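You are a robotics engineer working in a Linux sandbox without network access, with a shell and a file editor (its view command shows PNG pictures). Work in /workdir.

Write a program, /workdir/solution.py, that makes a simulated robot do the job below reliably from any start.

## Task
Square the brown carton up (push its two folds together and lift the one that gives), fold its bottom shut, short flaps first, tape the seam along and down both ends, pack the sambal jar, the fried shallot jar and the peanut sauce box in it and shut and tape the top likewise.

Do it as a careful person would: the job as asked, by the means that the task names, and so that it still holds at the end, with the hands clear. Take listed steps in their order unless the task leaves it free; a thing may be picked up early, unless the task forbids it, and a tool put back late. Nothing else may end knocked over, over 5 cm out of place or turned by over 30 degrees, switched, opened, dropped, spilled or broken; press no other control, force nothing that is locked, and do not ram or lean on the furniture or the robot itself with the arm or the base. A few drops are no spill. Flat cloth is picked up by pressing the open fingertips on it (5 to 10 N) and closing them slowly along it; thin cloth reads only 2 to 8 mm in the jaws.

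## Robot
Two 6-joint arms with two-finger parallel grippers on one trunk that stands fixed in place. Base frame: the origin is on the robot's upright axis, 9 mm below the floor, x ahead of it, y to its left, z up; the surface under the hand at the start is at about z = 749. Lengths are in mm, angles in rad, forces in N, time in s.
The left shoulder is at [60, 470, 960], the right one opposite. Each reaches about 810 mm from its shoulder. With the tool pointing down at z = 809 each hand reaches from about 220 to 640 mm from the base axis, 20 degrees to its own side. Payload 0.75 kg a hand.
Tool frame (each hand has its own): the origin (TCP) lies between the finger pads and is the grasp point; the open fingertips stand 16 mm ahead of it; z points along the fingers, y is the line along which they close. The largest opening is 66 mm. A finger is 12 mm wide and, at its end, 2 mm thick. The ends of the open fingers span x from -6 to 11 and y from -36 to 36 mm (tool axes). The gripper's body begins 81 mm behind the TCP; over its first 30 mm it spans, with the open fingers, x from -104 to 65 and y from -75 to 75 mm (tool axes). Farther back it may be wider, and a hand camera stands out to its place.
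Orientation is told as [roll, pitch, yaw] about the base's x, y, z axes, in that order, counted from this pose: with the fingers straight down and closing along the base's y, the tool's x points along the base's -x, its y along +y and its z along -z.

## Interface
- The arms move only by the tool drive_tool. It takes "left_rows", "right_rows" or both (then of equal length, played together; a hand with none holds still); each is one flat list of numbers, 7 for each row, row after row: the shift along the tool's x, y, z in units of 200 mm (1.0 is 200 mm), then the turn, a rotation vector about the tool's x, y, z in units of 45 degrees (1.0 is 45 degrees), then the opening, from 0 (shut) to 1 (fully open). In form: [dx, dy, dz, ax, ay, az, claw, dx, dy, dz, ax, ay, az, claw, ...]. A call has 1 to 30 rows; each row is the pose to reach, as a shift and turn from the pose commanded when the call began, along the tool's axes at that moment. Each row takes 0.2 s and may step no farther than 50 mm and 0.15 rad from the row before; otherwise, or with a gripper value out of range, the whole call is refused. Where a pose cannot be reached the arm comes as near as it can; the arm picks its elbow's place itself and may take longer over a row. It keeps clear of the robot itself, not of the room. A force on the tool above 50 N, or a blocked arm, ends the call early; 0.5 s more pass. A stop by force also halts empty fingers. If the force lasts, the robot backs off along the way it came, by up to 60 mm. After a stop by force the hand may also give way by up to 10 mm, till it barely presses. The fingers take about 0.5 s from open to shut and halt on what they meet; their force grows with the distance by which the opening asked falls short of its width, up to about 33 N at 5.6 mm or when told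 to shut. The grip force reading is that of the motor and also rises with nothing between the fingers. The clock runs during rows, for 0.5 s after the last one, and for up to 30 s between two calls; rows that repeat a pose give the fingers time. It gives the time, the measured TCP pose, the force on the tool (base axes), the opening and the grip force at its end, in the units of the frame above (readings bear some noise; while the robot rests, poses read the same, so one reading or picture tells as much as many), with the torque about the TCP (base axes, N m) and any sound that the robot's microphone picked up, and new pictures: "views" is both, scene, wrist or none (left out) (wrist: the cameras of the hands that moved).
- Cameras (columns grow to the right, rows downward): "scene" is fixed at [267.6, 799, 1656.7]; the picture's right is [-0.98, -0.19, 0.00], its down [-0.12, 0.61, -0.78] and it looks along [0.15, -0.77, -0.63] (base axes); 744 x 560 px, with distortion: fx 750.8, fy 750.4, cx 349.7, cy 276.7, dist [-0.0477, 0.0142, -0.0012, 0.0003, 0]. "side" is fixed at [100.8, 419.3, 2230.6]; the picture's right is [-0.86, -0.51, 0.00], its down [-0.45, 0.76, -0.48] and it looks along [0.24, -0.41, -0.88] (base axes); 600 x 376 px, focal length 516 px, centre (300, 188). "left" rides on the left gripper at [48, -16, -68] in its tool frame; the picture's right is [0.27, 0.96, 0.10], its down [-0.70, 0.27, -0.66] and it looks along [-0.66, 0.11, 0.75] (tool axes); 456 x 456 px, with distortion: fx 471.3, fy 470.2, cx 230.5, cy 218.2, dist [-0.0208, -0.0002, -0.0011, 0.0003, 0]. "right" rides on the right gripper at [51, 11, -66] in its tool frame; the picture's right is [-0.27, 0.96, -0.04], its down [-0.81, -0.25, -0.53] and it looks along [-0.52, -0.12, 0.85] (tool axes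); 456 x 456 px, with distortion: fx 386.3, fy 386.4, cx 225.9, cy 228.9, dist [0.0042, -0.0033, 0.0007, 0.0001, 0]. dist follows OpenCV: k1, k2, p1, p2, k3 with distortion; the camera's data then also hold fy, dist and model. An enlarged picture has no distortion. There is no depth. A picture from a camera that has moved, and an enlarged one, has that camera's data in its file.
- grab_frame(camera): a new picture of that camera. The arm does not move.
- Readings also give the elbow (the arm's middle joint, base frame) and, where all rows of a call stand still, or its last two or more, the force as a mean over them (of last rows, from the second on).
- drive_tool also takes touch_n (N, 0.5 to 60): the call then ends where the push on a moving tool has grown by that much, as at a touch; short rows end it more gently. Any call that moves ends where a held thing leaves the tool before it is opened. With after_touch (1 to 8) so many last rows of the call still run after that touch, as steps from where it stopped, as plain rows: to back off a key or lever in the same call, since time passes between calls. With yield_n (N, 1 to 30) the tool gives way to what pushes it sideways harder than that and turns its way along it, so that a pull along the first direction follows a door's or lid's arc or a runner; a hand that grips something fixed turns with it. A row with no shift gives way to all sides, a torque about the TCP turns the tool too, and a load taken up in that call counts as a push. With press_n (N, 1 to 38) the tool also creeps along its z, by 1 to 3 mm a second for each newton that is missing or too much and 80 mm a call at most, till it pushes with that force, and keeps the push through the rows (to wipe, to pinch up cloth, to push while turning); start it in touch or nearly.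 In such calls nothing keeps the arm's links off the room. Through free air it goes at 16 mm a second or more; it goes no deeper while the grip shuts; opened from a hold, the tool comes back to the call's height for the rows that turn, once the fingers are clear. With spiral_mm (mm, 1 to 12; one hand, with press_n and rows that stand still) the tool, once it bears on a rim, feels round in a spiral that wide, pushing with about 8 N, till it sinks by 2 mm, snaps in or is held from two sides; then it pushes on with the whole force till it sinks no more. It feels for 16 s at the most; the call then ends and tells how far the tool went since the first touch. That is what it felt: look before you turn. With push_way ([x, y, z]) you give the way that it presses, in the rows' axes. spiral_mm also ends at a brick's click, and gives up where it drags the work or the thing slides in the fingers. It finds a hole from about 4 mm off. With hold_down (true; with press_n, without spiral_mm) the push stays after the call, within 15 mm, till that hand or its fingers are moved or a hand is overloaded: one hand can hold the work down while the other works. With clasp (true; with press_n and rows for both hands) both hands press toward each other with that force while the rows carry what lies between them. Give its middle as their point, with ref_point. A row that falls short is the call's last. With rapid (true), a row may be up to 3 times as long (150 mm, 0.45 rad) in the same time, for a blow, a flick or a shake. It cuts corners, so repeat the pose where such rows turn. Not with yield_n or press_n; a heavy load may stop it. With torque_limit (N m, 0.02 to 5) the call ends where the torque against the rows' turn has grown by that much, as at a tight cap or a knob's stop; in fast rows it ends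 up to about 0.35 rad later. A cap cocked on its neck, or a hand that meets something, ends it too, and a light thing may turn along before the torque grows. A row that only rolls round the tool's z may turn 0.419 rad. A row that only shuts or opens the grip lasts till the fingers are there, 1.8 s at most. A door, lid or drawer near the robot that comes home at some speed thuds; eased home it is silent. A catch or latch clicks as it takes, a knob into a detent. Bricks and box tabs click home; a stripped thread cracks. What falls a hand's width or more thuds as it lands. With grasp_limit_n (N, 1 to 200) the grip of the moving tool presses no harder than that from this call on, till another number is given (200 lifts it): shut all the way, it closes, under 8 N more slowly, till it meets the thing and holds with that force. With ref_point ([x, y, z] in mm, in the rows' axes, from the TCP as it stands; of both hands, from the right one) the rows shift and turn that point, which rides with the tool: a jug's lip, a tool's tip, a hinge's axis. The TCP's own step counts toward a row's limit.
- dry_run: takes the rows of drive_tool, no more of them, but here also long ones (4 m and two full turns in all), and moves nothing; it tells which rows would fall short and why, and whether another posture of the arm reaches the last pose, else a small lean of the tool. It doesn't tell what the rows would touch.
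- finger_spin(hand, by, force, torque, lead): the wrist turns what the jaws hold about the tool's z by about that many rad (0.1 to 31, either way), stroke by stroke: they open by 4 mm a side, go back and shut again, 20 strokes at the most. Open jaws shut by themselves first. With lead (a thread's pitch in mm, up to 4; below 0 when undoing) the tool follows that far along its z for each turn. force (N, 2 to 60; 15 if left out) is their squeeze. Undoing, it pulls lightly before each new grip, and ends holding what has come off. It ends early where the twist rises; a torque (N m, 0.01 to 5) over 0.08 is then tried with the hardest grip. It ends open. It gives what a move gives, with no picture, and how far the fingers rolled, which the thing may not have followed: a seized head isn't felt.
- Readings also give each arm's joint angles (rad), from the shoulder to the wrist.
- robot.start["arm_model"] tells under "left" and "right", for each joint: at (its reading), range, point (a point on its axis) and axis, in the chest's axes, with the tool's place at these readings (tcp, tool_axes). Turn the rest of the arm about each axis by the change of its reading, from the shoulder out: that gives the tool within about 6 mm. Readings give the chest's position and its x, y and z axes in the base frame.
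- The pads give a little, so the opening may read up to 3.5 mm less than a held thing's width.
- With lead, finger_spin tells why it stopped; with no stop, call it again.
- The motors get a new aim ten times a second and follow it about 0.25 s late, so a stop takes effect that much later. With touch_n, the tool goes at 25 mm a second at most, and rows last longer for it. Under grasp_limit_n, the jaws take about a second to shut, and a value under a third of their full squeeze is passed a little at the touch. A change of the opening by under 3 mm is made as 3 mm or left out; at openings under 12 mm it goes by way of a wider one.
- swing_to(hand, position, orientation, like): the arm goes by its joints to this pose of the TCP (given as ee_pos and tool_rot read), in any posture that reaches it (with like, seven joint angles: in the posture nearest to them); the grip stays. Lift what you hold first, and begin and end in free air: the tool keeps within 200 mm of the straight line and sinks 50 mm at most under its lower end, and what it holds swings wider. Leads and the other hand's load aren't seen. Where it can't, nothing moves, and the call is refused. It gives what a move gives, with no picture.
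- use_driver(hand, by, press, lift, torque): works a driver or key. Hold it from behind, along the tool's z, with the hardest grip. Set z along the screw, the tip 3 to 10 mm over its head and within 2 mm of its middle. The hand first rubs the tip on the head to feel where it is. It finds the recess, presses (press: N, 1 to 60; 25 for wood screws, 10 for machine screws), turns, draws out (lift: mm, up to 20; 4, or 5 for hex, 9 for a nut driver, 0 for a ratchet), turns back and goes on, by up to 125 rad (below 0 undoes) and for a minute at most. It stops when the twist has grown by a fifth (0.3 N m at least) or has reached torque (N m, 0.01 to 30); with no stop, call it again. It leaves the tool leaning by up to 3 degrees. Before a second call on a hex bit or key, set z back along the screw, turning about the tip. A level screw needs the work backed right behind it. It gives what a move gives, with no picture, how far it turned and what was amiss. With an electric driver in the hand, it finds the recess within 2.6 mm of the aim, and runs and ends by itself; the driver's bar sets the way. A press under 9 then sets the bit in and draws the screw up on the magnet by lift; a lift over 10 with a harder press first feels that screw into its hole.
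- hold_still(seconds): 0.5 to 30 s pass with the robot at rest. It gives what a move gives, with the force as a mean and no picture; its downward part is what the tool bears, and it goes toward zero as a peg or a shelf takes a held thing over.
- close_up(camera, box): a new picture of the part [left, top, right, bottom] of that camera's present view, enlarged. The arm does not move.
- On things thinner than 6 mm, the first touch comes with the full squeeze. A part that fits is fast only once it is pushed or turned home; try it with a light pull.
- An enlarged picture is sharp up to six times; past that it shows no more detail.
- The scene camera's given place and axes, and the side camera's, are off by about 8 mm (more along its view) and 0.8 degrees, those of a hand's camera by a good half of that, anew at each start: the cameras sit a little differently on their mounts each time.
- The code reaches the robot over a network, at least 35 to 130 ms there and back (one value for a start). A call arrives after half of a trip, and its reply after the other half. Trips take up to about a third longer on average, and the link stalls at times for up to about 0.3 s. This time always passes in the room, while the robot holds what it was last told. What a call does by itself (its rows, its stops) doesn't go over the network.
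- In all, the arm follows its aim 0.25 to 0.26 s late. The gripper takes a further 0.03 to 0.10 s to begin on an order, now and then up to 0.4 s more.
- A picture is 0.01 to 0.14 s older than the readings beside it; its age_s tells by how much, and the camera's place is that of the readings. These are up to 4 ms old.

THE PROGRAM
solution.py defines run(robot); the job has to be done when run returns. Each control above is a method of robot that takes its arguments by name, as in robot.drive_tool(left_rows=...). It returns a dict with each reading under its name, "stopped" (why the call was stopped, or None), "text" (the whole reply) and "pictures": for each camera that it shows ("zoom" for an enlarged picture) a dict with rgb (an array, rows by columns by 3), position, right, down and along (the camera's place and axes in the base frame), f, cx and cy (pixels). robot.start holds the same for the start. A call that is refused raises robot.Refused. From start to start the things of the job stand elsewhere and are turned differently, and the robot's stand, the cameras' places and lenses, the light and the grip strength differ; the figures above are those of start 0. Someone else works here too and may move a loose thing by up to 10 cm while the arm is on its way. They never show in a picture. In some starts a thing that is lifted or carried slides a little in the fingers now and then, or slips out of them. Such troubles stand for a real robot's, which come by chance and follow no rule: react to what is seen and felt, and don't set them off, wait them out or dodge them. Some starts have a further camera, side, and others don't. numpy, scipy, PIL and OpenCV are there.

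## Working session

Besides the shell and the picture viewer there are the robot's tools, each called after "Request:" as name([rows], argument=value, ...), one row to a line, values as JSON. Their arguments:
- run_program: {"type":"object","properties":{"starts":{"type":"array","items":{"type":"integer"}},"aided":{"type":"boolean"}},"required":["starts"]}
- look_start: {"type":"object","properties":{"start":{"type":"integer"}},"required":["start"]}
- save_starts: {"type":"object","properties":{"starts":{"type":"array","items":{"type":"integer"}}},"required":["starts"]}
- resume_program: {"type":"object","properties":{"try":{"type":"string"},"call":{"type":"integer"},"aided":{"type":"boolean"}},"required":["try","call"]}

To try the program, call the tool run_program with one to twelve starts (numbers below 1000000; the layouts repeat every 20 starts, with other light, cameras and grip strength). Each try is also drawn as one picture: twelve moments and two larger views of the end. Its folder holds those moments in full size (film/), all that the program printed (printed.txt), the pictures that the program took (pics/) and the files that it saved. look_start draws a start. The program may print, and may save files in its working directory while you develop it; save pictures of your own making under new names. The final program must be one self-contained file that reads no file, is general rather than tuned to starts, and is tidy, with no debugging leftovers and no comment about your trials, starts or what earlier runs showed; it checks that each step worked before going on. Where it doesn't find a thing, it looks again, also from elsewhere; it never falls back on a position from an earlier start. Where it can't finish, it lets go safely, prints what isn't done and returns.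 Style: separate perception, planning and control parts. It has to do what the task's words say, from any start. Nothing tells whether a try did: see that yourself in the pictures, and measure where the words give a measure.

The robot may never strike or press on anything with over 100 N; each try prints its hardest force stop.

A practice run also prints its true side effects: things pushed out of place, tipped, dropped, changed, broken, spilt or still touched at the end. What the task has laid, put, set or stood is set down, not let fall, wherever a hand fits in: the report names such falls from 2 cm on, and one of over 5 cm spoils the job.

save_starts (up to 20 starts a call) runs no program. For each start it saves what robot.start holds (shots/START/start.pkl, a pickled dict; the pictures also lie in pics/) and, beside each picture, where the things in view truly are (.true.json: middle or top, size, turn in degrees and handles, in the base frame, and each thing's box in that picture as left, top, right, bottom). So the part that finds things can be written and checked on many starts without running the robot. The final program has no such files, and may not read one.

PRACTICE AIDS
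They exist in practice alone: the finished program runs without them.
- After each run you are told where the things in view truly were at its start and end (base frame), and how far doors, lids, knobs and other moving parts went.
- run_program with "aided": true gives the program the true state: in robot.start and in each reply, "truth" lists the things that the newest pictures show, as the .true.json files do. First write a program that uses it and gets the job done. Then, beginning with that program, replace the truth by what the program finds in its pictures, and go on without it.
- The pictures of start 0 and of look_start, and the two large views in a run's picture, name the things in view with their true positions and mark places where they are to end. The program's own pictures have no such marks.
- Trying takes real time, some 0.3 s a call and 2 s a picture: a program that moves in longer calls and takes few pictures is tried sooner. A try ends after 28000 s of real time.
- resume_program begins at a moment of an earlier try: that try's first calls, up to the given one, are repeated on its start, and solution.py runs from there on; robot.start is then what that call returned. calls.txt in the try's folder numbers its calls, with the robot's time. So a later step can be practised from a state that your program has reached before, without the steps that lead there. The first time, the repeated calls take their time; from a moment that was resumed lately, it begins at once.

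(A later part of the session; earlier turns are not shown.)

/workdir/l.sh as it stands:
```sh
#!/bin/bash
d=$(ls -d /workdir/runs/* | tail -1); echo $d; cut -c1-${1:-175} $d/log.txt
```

```bash
cd /workdir && ./l.sh 400
```

```text
/workdir/runs/051_start11
calibrated 16 16 blank err [ 0.1 -0.5 -0.3]
57-98 set_goods_aside 88s C(401,-71,821) y-68 t90 s88 f(0,0,0,0) samb(439,441,785)t0 shal(341,442,785)t0 sauc(502,331,768)t0 tape(522,-502,777)t0
98-98 set_gun_aside 0s C(401,-71,821) y-68 t90 s88 f(0,0,0,0) samb(439,441,785)t0 shal(341,442,785)t0 sauc(502,331,768)t0 tape(522,-502,777)t0
98-138 fetch_carton 59s C(415,-48,821) y-74 t90 s88 f(0,0,0,0) 
138-171 square_up 86s C(412,-46,821) y-74 t90 s-2 f(0,0,0,0) 
171-193 turn_bottom_up 48s C(420,15,867) y-88 t0 s0 f(0,0,0,0) 
193-241 fold 124s C(423,16,867) y-92 t0 s2 f(88,52,88,52) 
241-262 to_taping 42s C(420,-55,867) y-63 t0 s0 f(87,51,87,51) 
  !! 301 ['heard: snap, rip']
  !! 310 ['heard: snap, rip, snap']
262-325 tape 172s C(421,-54,867) y-61 t0 s0 f(90,90,90,90) samb(439,441,785)t0 shal(341,442,785)t0 sauc(502,331,768)t0 tape(524,-504,777)t0
325-344 turn_upright 57s C(421,16,797) y-88 t0 s0 f(0,1,0,0) 
344-372 open_up 61s C(418,15,797) y-88 t0 s0 f(0,0,0,-61) 
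372-373 pack FAILED Trouble('the peanut sauce box cannot be set down where it should') [('pack', 1831), ('carry', 1474)] C(419,15,797) y-88 t0 s0 f(0,0,0,-61)
```

```bash
cd /workdir && ls && wc -l src/* && cat b.sh
```

```text
__pycache__
b.sh
exp
l.sh
mk.sh
mont.py
old
pics
runs
shots
solution.py
src
start0
tmp
  149 src/a_geometry.py
  183 src/b_kinematics.py
  209 src/c_control.py
  241 src/d_vision.py
   90 src/dev.py
  114 src/e_calib.py
  120 src/f_model.py
  165 src/g_route.py
  259 src/h_plan.py
  313 src/i_skills.py
   92 src/j_job.py
 1935 total
#!/bin/bash
# b.sh harness.py [resume state path or -] [stop step]
cd /workdir; R=None; [ -n "$2" ] && [ "$2" != - ] && R="'$2'"; echo "RESUME=$R; STOP=${3:-None}" > tmp/cfg.py
cat src/a_geometry.py src/b_kinematics.py src/c_control.py src/f_model.py src/d_vision.py src/e_calib.py src/e2*.py src/g_route.py src/h_plan.py src/h2*.py src/i_skills.py src/j_job.py src/dev.py tmp/cfg.py $1 2>/dev/null > solution.py; python3 -m py_compile solution.py
```

```bash
cd /workdir && cat src/a_geometry.py src/b_kinematics.py src/c_control.py
```

```text
import itertools
from dataclasses import dataclass, field, replace

import cv2
import numpy as np
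from scipy.spatial.transform import Rotation

# ======================================================================================
# Geometry. Lengths are in mm, angles in rad, poses are 4 x 4 matrices in the base frame.
# ======================================================================================

X, Y, UP = np.eye(3)
HANDS = ("left", "right")
OTHER = {"left": "right", "right": "left"}
rad, deg = np.radians, np.degrees


class Trouble(Exception):
    """A step cannot be planned or did not work."""


def vec(*values):
    return np.array(values, float)


def norm(v):
    return np.linalg.norm(v, axis=-1)


def unit(v):
    v = np.asarray(v, float)
    return v / np.maximum(norm(v), 1e-12)[..., None]


def wrap(angle, period=2 * np.pi):
    return (angle + period / 2) % period - period / 2


def heading(v):
    return np.arctan2(v[1], v[0])


def along(yaw):
    return vec(np.cos(yaw), np.sin(yaw), 0)


def level(v):
    return np.asarray(v, float) * [1, 1, 0]


def expm(rotvec):
    return cv2.Rodrigues(np.asarray(rotvec, float))[0]


def logm(R):
    return Rotation.from_matrix(R).as_rotvec()


def frame(R=np.eye(3), p=(0, 0, 0)):
    T = np.eye(4)
    T[:3, :3], T[:3, 3] = R, p
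    return T


def shift(*p):
    return frame(p=np.ravel(p))


def spin(axis, angle):
    """Turn about coordinate axis 0, 1 or 2; an array of angles gives an array of poses."""
    T = np.zeros(np.shape(angle) + (4, 4))
    i, j = (axis + 1) % 3, (axis + 2) % 3
    T[..., axis, axis] = T[..., 3, 3] = 1
    T[..., i, i] = T[..., j, j] = np.cos(angle)
    T[..., j, i] = np.sin(angle)
    T[..., i, j] = -T[..., j, i]
    return T


def planar(x, y, z, yaw):
    return shift(x, y, z) @ spin(2, yaw)


def nudge(v):
    """Pose from three shifts and a rotation vector."""
    return frame(expm(v[3:6]), v[:3])


def about(point, rotvec):
    R = expm(rotvec)
    return frame(R, point - R @ point)


def inv(T):
    return frame(T[:3, :3].T, -T[:3, :3].T @ T[:3, 3])


def apply(T, points):
    return np.asarray(points, float) @ T[:3, :3].T + T[:3, 3]


def gap(A, B):
    """Distance and angle between two poses."""
    cos = (np.einsum("...ij,...ij", A[..., :3, :3], B[..., :3, :3]) - 1) / 2
    return norm(A[..., :3, 3] - B[..., :3, 3]), np.arccos(np.clip(cos, -1, 1))


def blend(A, B, t):
    R = A[:3, :3] @ expm(t * logm(A[:3, :3].T @ B[:3, :3]))
    return frame(R, (1 - t) * A[:3, 3] + t * B[:3, 3])


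def aim(z, x=None, y=None):
    """Axes with this z, and with x or y as near as can be to the direction given."""
    z = unit(z)
    x = unit(np.cross(y, z) if x is None else x - z * (x @ z))
    return np.c_[x, np.cross(z, x), z]


def lean(toward, angle):
    """The direction straight down, swung by an angle toward a level direction."""
    return unit(level(toward)) * np.sin(angle) - UP * np.cos(angle)


CORNERS = np.array(list(itertools.product((-1., 1.), repeat=3)))


@dataclass
class Box:
    pose: np.ndarray
    half: np.ndarray

    @classmethod
    def spanning(cls, low, high, pose=np.eye(4)):
        low, high = np.asarray(low, float), np.asarray(high, float)
        return cls(pose @ shift((low + high) / 2), np.abs(high - low) / 2)

    def corners(self):
        return apply(self.pose, CORNERS * self.half)

    def distance(self, points):
        out = np.abs((points - self.pose[:3, 3]) @ self.pose[:3, :3]) - self.half
        return norm(np.maximum(out, 0)) + np.minimum(out.max(-1), 0)


def beads(a, b, count):
    """A row of spheres (x, y, z, radius) from one to another."""
    return np.linspace(a, b, count)


# ======================================================================================
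# Kinematics
# ======================================================================================

TOOL_DOWN = np.diag([-1., 1., -1.])
FINGERTIP = 16.
OPENING = 66.


def tips_at(point, R):
    """Tool pose that puts the point between the fingertips at a place."""
    return frame(R, point - FINGERTIP * R[:, 2])


class Arm:
    """One arm's geometry: as its motors tell it, and as it truly is once calibrated."""

    UPPER = vec(60, 0, 300)
    FORE, HAND = 300., 200.
    # Expected size of each error: joint zeros, base shift and turn, camera mount shift and
    # turn, link lengths, link skews.
    ERROR_SCALE = np.r_[.04, .012, .012, .08, .04, .06, 3, 3, 3, .008, .008, .004,
                        4, 4, 4, .008, .008, .001, 1, 1, .003, .003, .005, .003]
    # Lag of each joint behind its command in degrees: friction, its growth for each N m of
    # load, and the sag for each N m.
    FRICTION = rad([.28, .19, .44, .17, .14, .27])
    LOAD_FRICTION = rad([0, .072, 0, 0, 0, 0])
    SAG = rad([0, .155, .16, .61, .5, 3.])
    STIFFNESS = vec(56, 300, 260, 80, 60, 18)      # N m for each rad

    def __init__(self, hand, start):
        model = start["arm_model"][hand]
        self.hand = hand
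        self.shoulder = vec(*start["chest position"]) + model["point"][1]
        self.sign = vec(-1, 1, 1, -1, 1, -1) if hand == "left" else np.ones(6)
        self.low, self.high = np.delete(model["range"], 2, 0).T
        self.camera_place = apply(inv(self.read_pose(start)), start["pictures"][hand]["position"])
        self.set_error(np.zeros(len(self.ERROR_SCALE)))
        self.ideal = self.fixed

    def set_error(self, e):
        self.error = e
        self.mount = nudge(e[12:18])
        self.fixed = [shift(self.shoulder) @ nudge(e[6:12]),
                      spin(0, e[20]),
                      shift(self.UPPER + e[18] * UP) @ spin(0, e[21]) @ spin(1, -np.pi / 2),
                      spin(2, e[22]) @ shift(self.FORE + e[19], 0, 0),
                      spin(2, e[23]),
                      shift(self.HAND, 0, 0) @ spin(1, np.pi / 2)]

    def read_pose(self, reading):
        R = Rotation.from_euler("xyz", reading[self.hand + "_tool_rot"]).as_matrix()
        return frame(R @ TOOL_DOWN, reading[self.hand + "_ee_pos"])

    def read_joints(self, reading):
        return self.ideal_joints(self.read_pose(reading), np.delete(reading[self.hand + "_joint angles"], 2) * self.sign)

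    def ideal_joints(self, read_pose, rough):
        """Joint readings refined by the pose reading, which bears less noise."""
        fine = self._joints(shift(-self.shoulder) @ read_pose, rough)
        return fine if fine is not None and np.abs(fine - rough).max() < .012 else rough

    def links(self, q, ideal=False):
        """Frames of the six links, the tool's last, for one set of joint readings or many."""
        q = np.asarray(q) + (0 if ideal else self.error[:6])
        T, frames = np.eye(4), []
        for i, (fixed, axis) in enumerate(zip(self.ideal if ideal else self.fixed, (2, 1, 1, 0, 1, 2))):
            T = T @ fixed @ spin(axis, q[..., i])
            frames.append(T)
        return frames

    def tool(self, q, ideal=False):
        return self.links(q, ideal)[-1]

    def _joints(self, T, near):
        wrist = T[:3, 3] - self.HAND * T[:3, 2]
        out, upper = np.hypot(*wrist[:2]), norm(self.UPPER)
        cos = (wrist @ wrist - upper ** 2 - self.FORE ** 2) / (2 * upper * self.FORE)
        if abs(cos) > 1:
            return None
        bend, crank = np.arccos(cos), np.arctan2(self.UPPER[0], self.UPPER[2])
        slope = np.arctan2(out, wrist[2]) - np.arctan2(self.FORE * np.sin(bend), upper + self.FORE * cos)
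        M = (spin(2, heading(wrist)) @ spin(1, slope + bend - np.pi / 2))[:3, :3].T @ T[:3, :3]
        q = vec(heading(wrist), slope - crank, bend + crank, np.arctan2(M[1, 2], -M[2, 2]),
                np.arccos(np.clip(M[0, 2], -1, 1)), np.arctan2(M[0, 1], -M[0, 0]))
        if near is None:
            return q
        return near + min(wrap(q - near), wrap(self.flipped(q) - near), key=lambda d: np.abs(d).sum())

    def joints(self, T, near=None):
        """Joint readings at which the tool truly has this pose, or None."""
        zero, wish, base = self.error[:6], T, inv(self.fixed[0])
        for _ in range(2):
            q = self._joints(base @ wish, None if near is None else near + zero)
            if q is None:
                return None
            near = q - zero
            wish = T @ inv(self.tool(near)) @ wish
        return near if self.leeway(near) > 0 else None

    def postures(self, T):
        """The joint readings for a pose with the wrist bent either way, as far as they can be reached."""
        q = self._joints(inv(self.fixed[0]) @ T, None)
        if q is None:
            return []
        found = (self.joints(T, wrap(near - self.error[:6])) for near in (q, self.flipped(q)))
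        return [q for q in found if q is not None]

    @staticmethod
    def flipped(q):
        return q * [1, 1, 1, 1, -1, 1] + [0, 0, 0, np.pi, 0, np.pi]

    def leeway(self, q):
        """How far (rad) a posture is from the joints' ends, a stretched arm and a straight wrist."""
        ends = np.minimum(q - self.low, self.high - q).min(-1) - .02
        return np.minimum(ends, np.minimum(q[..., 2] - .36, np.abs(q[..., 4]) - .1))

    def unfolded(self, q):
        """Whether the hand stays well away from its own arm's base and upper arm."""
        frames = self.links(q)
        hand = frames[5][..., :3, 3] - 60 * frames[5][..., :3, 2]
        column = [self.shoulder - 90 * UP, self.shoulder, (self.shoulder + frames[2][..., :3, 3]) / 2]
        return np.min([norm(hand - point) for point in column], 0) > 175

    def follow(self, q, poses, step=8.):
        """Joint path from a posture along straight lines through these poses, or None."""
        path, here = [q], self.tool(q)
        for there in poses:
            distance, angle = gap(here, there)
            count = int(max(distance, angle * 150) / step) + 1
            for i in range(1, count + 1):
                q = self.joints(blend(here, there, i / count), path[-1])
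                if q is None or np.abs(q - path[-1]).max() > .2 + step / 40:
                    return None
                path.append(q)
            here = there

    def levers(self, q, point):
        """How far (m) a point of the tool goes along the base's axes for each rad of each joint."""
        frames = self.links(q)
        place = apply(frames[5], point)
        return np.array([np.cross(T[:3, axis], place - T[:3, 3]) for T, axis in zip(frames, (2, 1, 1, 0, 1, 2))]) / 1000

    def weight_torque(self, q, load=(0., (0, 0, 0))):
        """Torque (N m) that the arm's weight and a load (kg, place on the tool) put on each joint."""
        frames = self.links(q)
        parts = [(1, .8, .65 * self.UPPER), (2, .8, (self.FORE / 2, 0, 0)), (5, .85, (0, 0, -110)), (5, *load)]
        torque = np.zeros(6)
        for link, mass, place in parts:
            place = apply(frames[link], place)
            for i, axis in enumerate((2, 1, 1, 0, 1, 2)[:link + 1]):
                lever, pivot = place - frames[i][:3, 3], frames[i][:3, axis]
                torque[i] += 9.81e-3 * mass * (lever[0] * pivot[1] - lever[1] * pivot[0])
        return torque

    def parts(self, opening):
        """The arm's convex parts, each as its link and its spheres."""
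        parts = [(1, beads((0, 0, 0, 55), (0, 0, 300, 40), 7)),
                 (2, beads((-30, 0, 0, 55), (50, 0, 0, 52), 3)),
                 (2, beads((80, 0, 0, 32), (300, 0, 0, 30), 9)),
                 (4, beads((25, 0, 5, 28), (60, 0, 12, 31), 3)),
                 (5, beads((-12, 0, -140, 30), (-12, 0, -115, 30), 2)),
                 (5, np.r_[beads((-50, 0, -125, 14), (-62, 0, -125, 14), 2),
                           *[beads((-78, y, -122, 19), (-98, y, -113, 18), 2) for y in (-11, 11)]]),
                 (5, np.r_[*[beads((x, -64, -86, 14), (x, 64, -86, 14), 11) for x in (-8, 8)]]),
                 (5, beads((22, 0, -88, 10), (*(self.camera_place + [3, 0, -11]), 15), 3))]
        for side in (-1, 1):
            y = side * opening / 2
            parts.append((5, np.r_[*[np.r_[beads((4 * e, y + 1.5 * side, 14, 2), (13 * e, y + 14 * side, -36, 9), 9),
                                           beads((18 * e, y + 16 * side, -50, 10), (10 * e, y + 16 * side, -66, 10), 2)]
                                     for e in (-1, 1)]]))
        return parts

    def spheres(self, q, opening, held=None):
        """Centres (for each posture) and radii of spheres that cover the arm and what it holds."""
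        frames = self.links(np.atleast_2d(q))
        parts = self.parts(opening) + ([] if held is None else [(5, held)])
        centres = [s[:, :3] @ frames[link][:, :3, :3].transpose(0, 2, 1) + frames[link][:, None, :3, 3]
                   for link, s in parts]
        return np.concatenate(centres, 1), np.concatenate([s[:, 3] for _, s in parts])


# ======================================================================================
# Control
# ======================================================================================

class Stopped(Trouble):
    """The robot ended a move by itself."""


@dataclass
class Drive:
    """What one arm has been told."""
    goal: np.ndarray                 # the joint readings wished for
    sent: np.ndarray                 # the pose last commanded
    claw: float = 1.
    way: np.ndarray = field(default_factory=lambda: np.zeros(6))     # each joint's last direction
    trim: np.ndarray = field(default_factory=lambda: np.zeros(6))    # learned from its lag
    push: np.ndarray = field(default_factory=lambda: np.zeros(3))    # force, in N
    point: tuple = (0, 0, FINGERTIP)                                 # where on the tool it acts
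    load: tuple = (0., (0, 0, 0))
    held: np.ndarray = None          # spheres that cover what it holds, in the tool's frame


class Rig:
    """Drives both arms along joint paths, making up for their friction and sag."""

    ROW_TIME, MAX_ROWS = .2, 30

    def __init__(self, robot):
        self.robot = robot
        self.reading = robot.start
        self.arms = {h: Arm(h, robot.start) for h in HANDS}
        self.drives = {h: Drive(self.joints(h), self.arms[h].read_pose(self.reading), self.opening(h) / OPENING)
                       for h in HANDS}

    def joints(self, hand):
        return self.arms[hand].read_joints(self.reading)

    def tool(self, hand):
        return self.arms[hand].tool(self.joints(hand))

    def tips(self, hand):
        return apply(self.tool(hand), FINGERTIP * UP)

    def goal(self, hand):
        return self.arms[hand].tool(self.drives[hand].goal)

    def lag(self, hand):
        """How far the tool is from where it is wished."""
        return self.tips(hand) - apply(self.goal(hand), FINGERTIP * UP)

    def opening(self, hand):
        return float(np.clip(self.reading[hand + "_opening"], 0, OPENING))

    def wait(self, seconds):
        self.reading = self.robot.hold_still(seconds=seconds)

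    def _command(self, hand, q):
        """The pose to command so that the joints come to read q."""
        arm, drive = self.arms[hand], self.drives[hand]
        step = q - drive.goal
        drive.way = np.clip(drive.way + step / .002, -1, 1)
        drive.trim = drive.trim * np.exp(-np.abs(step).max() / .6)
        drive.goal = q
        torque = arm.weight_torque(q, drive.load)
        ahead = drive.way * (arm.FRICTION + arm.LOAD_FRICTION * np.abs(torque)) - arm.SAG * torque + drive.trim
        if drive.push.any():
            ahead += arm.levers(q, drive.point) @ drive.push / arm.STIFFNESS
        return arm.tool(np.clip(q + ahead, arm.low + .003, arm.high - .003), ideal=True)

    def _send(self, rows, **options):
        """Play rows of (pose, claw) for each hand, splitting steps and calls that are too long."""
        played = {h: [(self.drives[h].sent, None)] for h in rows}
        for row in zip(*rows.values()):
            last = [played[h][-1][0] for h in rows]
            parts = 1 + int(max(max(np.divide(gap(a, b), (48, .145))) for a, (b, _) in zip(last, row)))
            for hand, a, (b, claw) in zip(rows, last, row):
                played[hand] += [(blend(a, b, (i + 1) / parts), claw) for i in range(parts)]
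        count = len(next(iter(played.values()))) - 1
        for chunk in np.array_split(np.arange(1, count + 1), -(-count // self.MAX_ROWS)):
            arguments = {}
            for hand in rows:
                back, flat = inv(self.drives[hand].sent), []
                for pose, claw in (played[hand][i] for i in chunk):
                    step = back @ pose
                    flat += [*(step[:3, 3] / 200), *(logm(step[:3, :3]) / rad(45)), claw]
                    self.drives[hand].sent, self.drives[hand].claw = pose, claw
                arguments[hand + "_rows"] = [float(v) for v in flat]
            self.reading = self.robot.drive_tool(**arguments, **options)
            short = [line for line in self.reading["text"].splitlines() if "out of reach" in line]
            if self.reading["stopped"] or short:
                for hand in rows:
                    self.restart(hand, known=bool(self.reading["stopped"]))
                raise Stopped(self.reading["stopped"] or short[0])

    def restart(self, hand, known=False):
        """Go on from where an arm has come to rest; unless its commanded pose is known to be that, command it anew."""
        arm, drive = self.arms[hand], self.drives[hand]
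        drive.goal, drive.sent = self.joints(hand), arm.read_pose(self.reading)
        drive.way, drive.trim, drive.push = np.zeros(6), np.zeros(6), np.zeros(3)
        if not known:
            drive.sent = self._command(hand, drive.goal)
            try:
                self.reading = self.robot.swing_to(
                    hand=hand, position=drive.sent[:3, 3].tolist(), like=self.reading[hand + "_joint angles"],
                    orientation=Rotation.from_matrix(drive.sent[:3, :3] @ TOOL_DOWN).as_euler("xyz").tolist())
            except self.robot.Refused:
                pass

    def play(self, paths, speed=150., push=None, opening=None, **options):
        """Move along joint paths (of equal length if both hands move), starting and ending gently.

        On the way, the force with which a hand pushes changes to the one given for it in push,
        and the fingers go to the opening, if one is given.
        """
        effort = 0
        for hand, path in paths.items():
            poses = self.arms[hand].tool(path)
            distance, angle = gap(poses[:-1], poses[1:])
            turn = np.maximum(angle, .6 * np.abs(np.diff(path, axis=0)).max(1))
            effort = np.maximum(effort, np.maximum(distance / speed, turn / min(.65, speed / 180)))
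        clock = np.r_[0, np.cumsum(effort + 1e-6)]
        forces = {h: (self.drives[h].push, (push or {}).get(h, self.drives[h].push)) for h in paths}
        count = int(np.ceil(max(clock[-1] / self.ROW_TIME, *(norm(b - a) / 4 for a, b in forces.values())))) + 2
        pace = np.minimum(np.minimum(np.arange(1, count + 1), np.arange(count, 0, -1)), 3)
        times = np.cumsum(pace) / pace.sum() * clock[-1]
        rows = {h: [] for h in paths}
        for hand, path in paths.items():
            samples = np.array([np.interp(times, clock, column) for column in np.transpose(path)]).T
            drive = self.drives[hand]
            claws = np.interp(times, clock[[0, -1]], (drive.claw, drive.claw if opening is None else opening / OPENING))
            for q, drive.push, claw in zip(samples, np.linspace(*forces[hand], count + 1)[1:], claws):
                rows[hand].append((self._command(hand, q), claw))
        self._send(rows, **options)

    def lines(self, ways):
        """Joint paths of equal length that take each hand straight through its poses."""
        legs = {h: [self.drives[h].goal[None]] for h in ways}
        for poses in zip(*ways.values(), strict=True):
            found = [self.arms[h].follow(legs[h][-1][-1], [pose]) for h, pose in zip(ways, poses)]
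            for hand, path in zip(ways, found):
                if path is None:
                    raise Trouble(f"a way of the {hand} hand is out of its reach")
            share = np.linspace(0, 1, max(map(len, found)))[1:]
            for hand, path in zip(ways, found):
                legs[hand].append(np.array([np.interp(share, np.linspace(0, 1, len(path)), c) for c in path.T]).T)
        return {h: np.concatenate(leg) for h, leg in legs.items()}

    def move(self, ways, speed=100., settle=False, **options):
        """Take each hand straight to a pose, or through a list of poses."""
        self.play(self.lines({h: w if isinstance(w, list) else [w] for h, w in ways.items()}), speed, **options)
        if settle:
            self.settle(*ways)

    def move_by(self, hand, step, speed=100., **options):
        self.move({hand: shift(step) @ self.goal(hand)}, speed, **options)

    def press(self, forces):
        """Change the force with which hands push, where they are."""
        self.play({h: np.array([self.drives[h].goal] * 2) for h in forces}, push=forces)

    def settle(self, *hands, within=1.2):
        """In free air, work off what the joints still lag."""
        for _ in range(4):
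            rows = {}
            for hand in hands:
                drive = self.drives[hand]
                distance, angle = gap(self.tool(hand), self.goal(hand))
                if max(distance, 150 * angle) > within:
                    lag = drive.goal - self.joints(hand)
                    off = np.abs(lag) > .0012
                    drive.trim = np.clip(drive.trim + .85 * lag * off, -.05, .05)
                    drive.way = np.where(off, np.sign(lag), drive.way)
                    rows[hand] = [(self._command(hand, drive.goal), drive.claw)] * 2
            if not rows:
                return
            self._send(rows)

    def relax(self, *hands):
        self.press({hand: np.zeros(3) for hand in hands})

    def _fingers(self, hand, opening, force, rows):
        self._send({hand: [(self.drives[hand].sent, opening / OPENING)] * rows}, grasp_limit_n=force)

    def open(self, hand, opening):
        if abs(opening - self.drives[hand].claw * OPENING) > 1:
            self._fingers(hand, opening, 200, 4)

    def grip(self, hand, force=200):
        """Shut the fingers with at most a force; gives the width of what they hold."""
        self._fingers(hand, 0, force, 8)
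        return self.opening(hand)

    def take(self, hand, spheres, mass, balance, point=None):
        """From now on a hand bears a thing: its spheres, mass, centre of mass and the point at which it pushes."""
        drive, back = self.drives[hand], inv(self.goal(hand))
        drive.held = np.c_[apply(back, spheres[:, :3]), spheres[:, 3]]
        drive.load = mass, apply(back, balance)
        drive.point = apply(back, balance if point is None else point)

    def check_hold(self, hand, width):
        if self.opening(hand) < width - 8:
            raise Trouble(f"the {hand} hand has lost what it held")

    def release(self, hand, opening):
        drive = self.drives[hand]
        drive.held, drive.load, drive.point = None, Drive.load, Drive.point
        self.relax(hand)
        self.open(hand, opening)
```

```bash
cd /workdir && cat src/f_model.py src/g_route.py
```

```text
# ======================================================================================
# Models of the things
# ======================================================================================

SIDES = (X, Y, -X, -Y)                       # outward from a carton's walls; even ones are short
END = {"left": -1, "right": 1}               # the end of the carton at which each hand works
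FAR, NEAR = 1, 3                             # its long sides, as it stands before the robot
UPPER, LOWER = 0, 1


@dataclass
class Carton:
    """The carton as a tube. Its frame lies in its middle, with x along its length and z along the tube.

    flaps holds how far each flap is folded in, at the +z end and at the -z end; skew is how
    far the short walls lean toward +x from the wall at -y.
    """
    pose: np.ndarray
    flaps: np.ndarray = field(default_factory=lambda: np.zeros((2, 4)))
    skew: float = 0.

    BOARD, FLAP = 3.6, 71.2
    HALF = vec(101.8, 71.8, 0)               # to the middle of the board
    HINGE = (44.2, 48.)                      # along z, for short and long flaps
    SPAN = (67.2, 97.3)                      # half of their widths
    OUTER = vec(103.6, 73.6, 50.)            # half of its size when shut
    RIM = HINGE[1] + FLAP

    @classmethod
    def lying(cls, base, skew):
        """The tube on a long wall, given a level frame on the table under that wall's middle."""
        return cls(base @ shift(cls.OUTER[1] * UP) @ spin(0, np.pi / 2), skew=skew)

    def base(self, table):
        return planar(*self.pose[:2, 3], table, heading(self.pose[:, 0]))

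    def turned_over(self):
        """The same carton with its frame's z toward its other end."""
        return Carton(self.pose @ spin(0, np.pi), self.flaps[::-1, [0, 3, 2, 1]])

    def wall(self, side):
        """Frame in the middle of a wall, with x outward and z along the tube."""
        shear = np.array([[1, np.sin(self.skew), 0], [0, np.cos(self.skew), 0], [0, 0, 1]])
        foot = -self.HALF * Y
        middle = foot + shear @ (SIDES[side] * self.HALF - foot)
        return self.pose @ planar(*middle, heading(SIDES[side]) - (0 if side % 2 else self.skew))

    def flap(self, side, angle=None, end=UPPER):
        """Frame in the middle of a flap's hinge, with x out of its outer face and z along the flap."""
        angle = self.flaps[end, side] if angle is None else angle
        return self.wall(side) @ spin(0, end * np.pi) @ shift(0, 0, self.HINGE[side % 2]) @ spin(1, -angle)

    def panels(self):
        """Its four walls and eight flaps."""
        half = self.BOARD / 2
        walls = [Box(self.wall(s), vec(half, self.HALF[1 - s % 2], self.HINGE[s % 2])) for s in range(4)]
        return walls + [Box.spanning((-half, -self.SPAN[s % 2], 0), (half, self.SPAN[s % 2], self.FLAP), self.flap(s, end=e))
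                        for e in (UPPER, LOWER) for s in range(4)]

    def bounds(self):
        corners = apply(inv(self.pose), np.concatenate([panel.corners() for panel in self.panels()]))
        return Box.spanning(corners.min(0), corners.max(0), self.pose)


@dataclass
class Good:
    """A jar or box to be packed. Its frame lies under its middle, with x along a box's long side."""
    name: str
    pose: np.ndarray
    size: np.ndarray
    round: bool

    def box(self):
        return Box(self.pose @ shift(self.size[2] / 2 * UP), self.size / 2)

    def spheres(self):
        radius = self.size[1] / 2 + 5
        ends = vec(0, 0, self.size[2] / 2 - 20) if self.round else vec(self.size[0] / 2 - 20, 0, 0)
        return np.c_[apply(self.box().pose, [-ends, ends]), [radius, radius]]


@dataclass
class Gun:
    """The tape gun. As it lies on its side, its frame is under its middle, with x from handle to head."""
    pose: np.ndarray

    ROLLER, ROLLER_RADIUS = vec(141.5, -49.5, 29), 12.
    ROLL, ROLL_RADIUS = vec(36, 9.5, 0), 54.
    MASS, BALANCE = .4, vec(25, 0, 29)
    GRASP = tips_at(vec(-38, -18, 22), TOOL_DOWN)

    def boxes(self):
        spans = [((-18, -45, 0), (90, 64, 56)), ((80, -62, 0), (154, -10, 58)), ((-153, -30, 0), (-18, -6, 46))]
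        return [Box.spanning(*span, self.pose) for span in spans]

    def spheres(self):
        spheres = np.r_[[(*(self.ROLL + 32 * along(a) + 29 * UP), 30) for a in np.arange(8) * np.pi / 4],
                        *[beads((135, -42, z, 20), (105, -28, z, 22), 2) for z in (14, 44)],
                        beads((-140, -18, 29, 20), (-30, -18, 29, 20), 6)]
        return np.c_[apply(self.pose, spheres[:, :3]), spheres[:, 3]]


@dataclass
class Scene:
    """What is known of the table and the things on it."""
    table: float
    fixtures: list                   # boxes round what is to be left alone
    carton: Carton = None
    gun: Gun = None
    goods: dict = field(default_factory=dict)
    packed: list = field(default_factory=list)
    bare: object = None              # function: how far points lie inside the bare table top

    def boxes(self, *but):
        things = {name: [good.box()] for name, good in self.goods.items()}
        things["table"] = [Box.spanning((150, -1200, 0), (1500, 900, self.table))]
        things["carton"] = self.carton.panels() if self.carton else []
        things["gun"] = self.gun.boxes() if self.gun else []
        return self.fixtures + [box for name, boxes in things.items() if name not in but for box in boxes]

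# ======================================================================================
# Planning: clearance and routes through free air
# ======================================================================================

ROOM = [Box.spanning((-400, -700, 0), (182, 700, 838)),          # the robot's own trunk
        Box.spanning((-900, -2000, 0), (-130, 2000, 3000)),
        Box.spanning((-900, -2000, 1480), (2000, 2000, 3000)),
        Box.spanning((-900, -2000, 0), (2000, -870, 3000)),
        Box.spanning((-900, 870, 0), (2000, 2000, 3000))]


class Space:
    """What one arm has to keep clear of: boxes, and the other arm in a posture."""

    ARM_GAP = 15.

    def __init__(self, rig, hand, boxes, other=None, opening=None, held=None):
        self.arm, drive, rest = rig.arms[hand], rig.drives[hand], rig.drives[OTHER[hand]]
        self.boxes = ROOM + list(boxes)
        self.opening = rig.opening(hand) if opening is None else opening
        self.held = drive.held if held is None else held
        centres, radii = rig.arms[OTHER[hand]].spheres(rest.goal if other is None else other,
                                                       rig.opening(OTHER[hand]), rest.held)
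        self.other = centres[0], radii + self.ARM_GAP

    def clearances(self, postures):
        """For each posture, how far each of the arm's spheres is from anything."""
        centres, radii = self.arm.spheres(postures, self.opening, self.held)
        others, sizes = self.other
        square = (centres ** 2).sum(-1)[..., None] - 2 * centres @ others.T + (others ** 2).sum(-1)
        nearest = (np.sqrt(np.maximum(square, 0)) - sizes).min(-1)
        for box in self.boxes:
            nearest = np.minimum(nearest, box.distance(centres))
        return nearest - radii

    def clearance(self, postures):
        return self.clearances(postures).min()

    def rate(self, poses, room=20.):
        """How well the arm can go through some poses (up to 1; below 0, not at all), and in which posture it begins.

        The rating falls near the joints' ends and with less room than this round the arm.
        """
        best = (-np.inf, None)
        for q in self.arm.postures(poses[0]):
            path = self.arm.follow(q, poses[1:], 30.)
            if path is not None and self.arm.unfolded(path).all():
                ease = min(self.arm.leeway(path).min() / .3, self.clearance(path) / room, 1)
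                if ease * (1 if q[4] > 0 else .7) > best[0]:
                    best = (ease * (1 if q[4] > 0 else .7), q)
        return best

    def route(self, start, goal, margin=25.):
        """A joint path that keeps the margin, or near its ends as much as they have themselves."""
        ends = np.array([start, goal])
        at_ends = self.clearances(ends)
        places = self.arm.spheres(ends, self.opening, self.held)[0]
        weights = vec(600, 600, 450, 250, 300, 150) + (0 if self.held is None else 100)

        def line(a, b):
            return np.linspace(a, b, int(norm((b - a) * weights) / 22) + 2)

        def free(a, b):
            path = line(a, b)
            for postures in (path[4::8], path):
                if len(postures):
                    centres = self.arm.spheres(postures, self.opening, self.held)[0]
                    need = np.minimum(*(c - 1.5 + .2 * norm(centres - p) for c, p in zip(at_ends, places)))
                    if (self.clearances(postures) < np.minimum(need, margin)).any():
                        return False
                    if not self.arm.unfolded(postures).all():
                        return False
            return True

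        corners = [start, goal] if free(start, goal) else self._search(start, goal, free, weights)
        return np.concatenate([line(a, b) for a, b in itertools.pairwise(corners)])

    def _search(self, start, goal, free, weights):
        """Corners of a free path, from two random trees grown toward each other."""
        random = np.random.default_rng(0)
        spread = vec(.5, .7, .7, .8, .7, .6)
        low = np.maximum(np.minimum(start, goal) - spread, np.maximum(self.arm.low + .05, [-9, -9, .4, -9, -9, -9]))
        high = np.minimum(np.maximum(start, goal) + spread, self.arm.high - .05)
        low[4] = max(low[4], min(.25, start[4], goal[4]))
        trees = [[[start]], [[goal]]]
        for tree in trees:
            pose = self.arm.tool(tree[0][0])
            for away, distance in itertools.product((UP, -pose[:3, 2]), (50, 120)):
                q = self.arm.joints(shift(distance * away) @ pose, tree[0][0])
                if q is not None and free(tree[0][0], q):
                    tree.append(tree[0] + [q])

        def nearest(tree, q):
            return min(tree, key=lambda branch: norm((branch[-1] - q) * weights))

        for turn in range(2500):
            target = random.uniform(low, high)
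            branch = nearest(trees[turn % 2], target)
            q = branch[-1] + (target - branch[-1]) * min(1, random.uniform(40, 300) / norm((target - branch[-1]) * weights))
            if not free(branch[-1], q):
                continue
            trees[turn % 2].append(branch + [q])
            meeting = nearest(trees[1 - turn % 2], q)
            if free(q, meeting[-1]):
                corners = (branch + [q] + meeting[::-1])[::-1 if turn % 2 else 1]
                for _ in range(50):
                    (i, a), (j, b) = (divmod(t, 1) for t in np.sort(random.uniform(0, len(corners) - 1, 2)))
                    i, j = int(i), int(j)
                    a, b = (corners[k] + t * (corners[k + 1] - corners[k]) for k, t in ((i, a), (j, b)))
                    if i < j and free(a, b):
                        corners = corners[:i + 1] + [a, b] + corners[j + 1:]
                return corners
        raise Trouble(f"the {self.arm.hand} arm finds no free way")


def travel(rig, hand, posture, boxes, speed=220.):
    """Take an arm through free air to a posture."""
    if np.abs(posture - rig.drives[hand].goal).max() > 1e-3:
        rig.play({hand: Space(rig, hand, boxes).route(rig.drives[hand].goal, posture)}, speed)


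def viewpoint(cameras, space, target, ray, distance):
    """A free posture in which a hand's camera looks at a point, as nearly as can be along a ray and from a distance."""
    random, arm = np.random.default_rng(0), space.arm
    back, upright = inv(cameras.mount(arm.hand)), UP + unit(level(target - arm.shoulder))
    for spread in np.linspace(0, 1, 600):
        look = unit(ray + .4 * spread * random.normal(size=3))
        camera = frame(aim(look, y=upright + 8 * spread * random.normal(size=3)),
                       target - distance * (1 + .2 * spread * random.normal()) * look)
        q = arm.joints(camera @ spin(0, -.1) @ back)
        if q is not None and arm.leeway(q) > .12 and abs(q[3]) < 1.9 and arm.unfolded(q) and space.clearance(q) > 40:
            return q
    raise Trouble(f"the {arm.hand} hand finds no place to look from")


def viewpoints(cameras, space, target, distances, count, seed=0, steepest=-.6):
    """Random free postures in which a hand's camera looks at a point from above."""
    random, arm, found = np.random.default_rng(seed), space.arm, []
    back = inv(cameras.mount(arm.hand))
    for _ in range(60 * count):
        ray = unit(random.normal(size=3))
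        if ray[2] > steepest:
            continue
        camera = frame(aim(ray, x=random.normal(size=3)), target - random.uniform(*distances) * ray)
        q = arm.joints(camera @ spin(0, -.1) @ back)
        if q is not None and arm.leeway(q) > .12 and abs(q[3]) < 1.7 and abs(q[5]) < 2.2 \
                and arm.unfolded(q) and space.clearance(q) > 45:
            found.append(q)
            if len(found) == count:
                break
    return np.reshape(found, (-1, 6))


def most_varied(postures, count, first):
    """Some postures that differ most from each other, in an order that keeps the ways short."""
    weights = vec(1.5, 1.5, 1.5, 1, 1.5, .7)
    chosen = list(postures[:1])
    while len(chosen) < min(count, len(postures)):
        chosen.append(max(postures, key=lambda q: norm((np.array(chosen) - q) * weights).min()))
    tour = [first]
    while chosen:
        tour.append(chosen.pop(int(np.argmin(norm(np.array(chosen) - tour[-1])))))
    return tour[1:]
```

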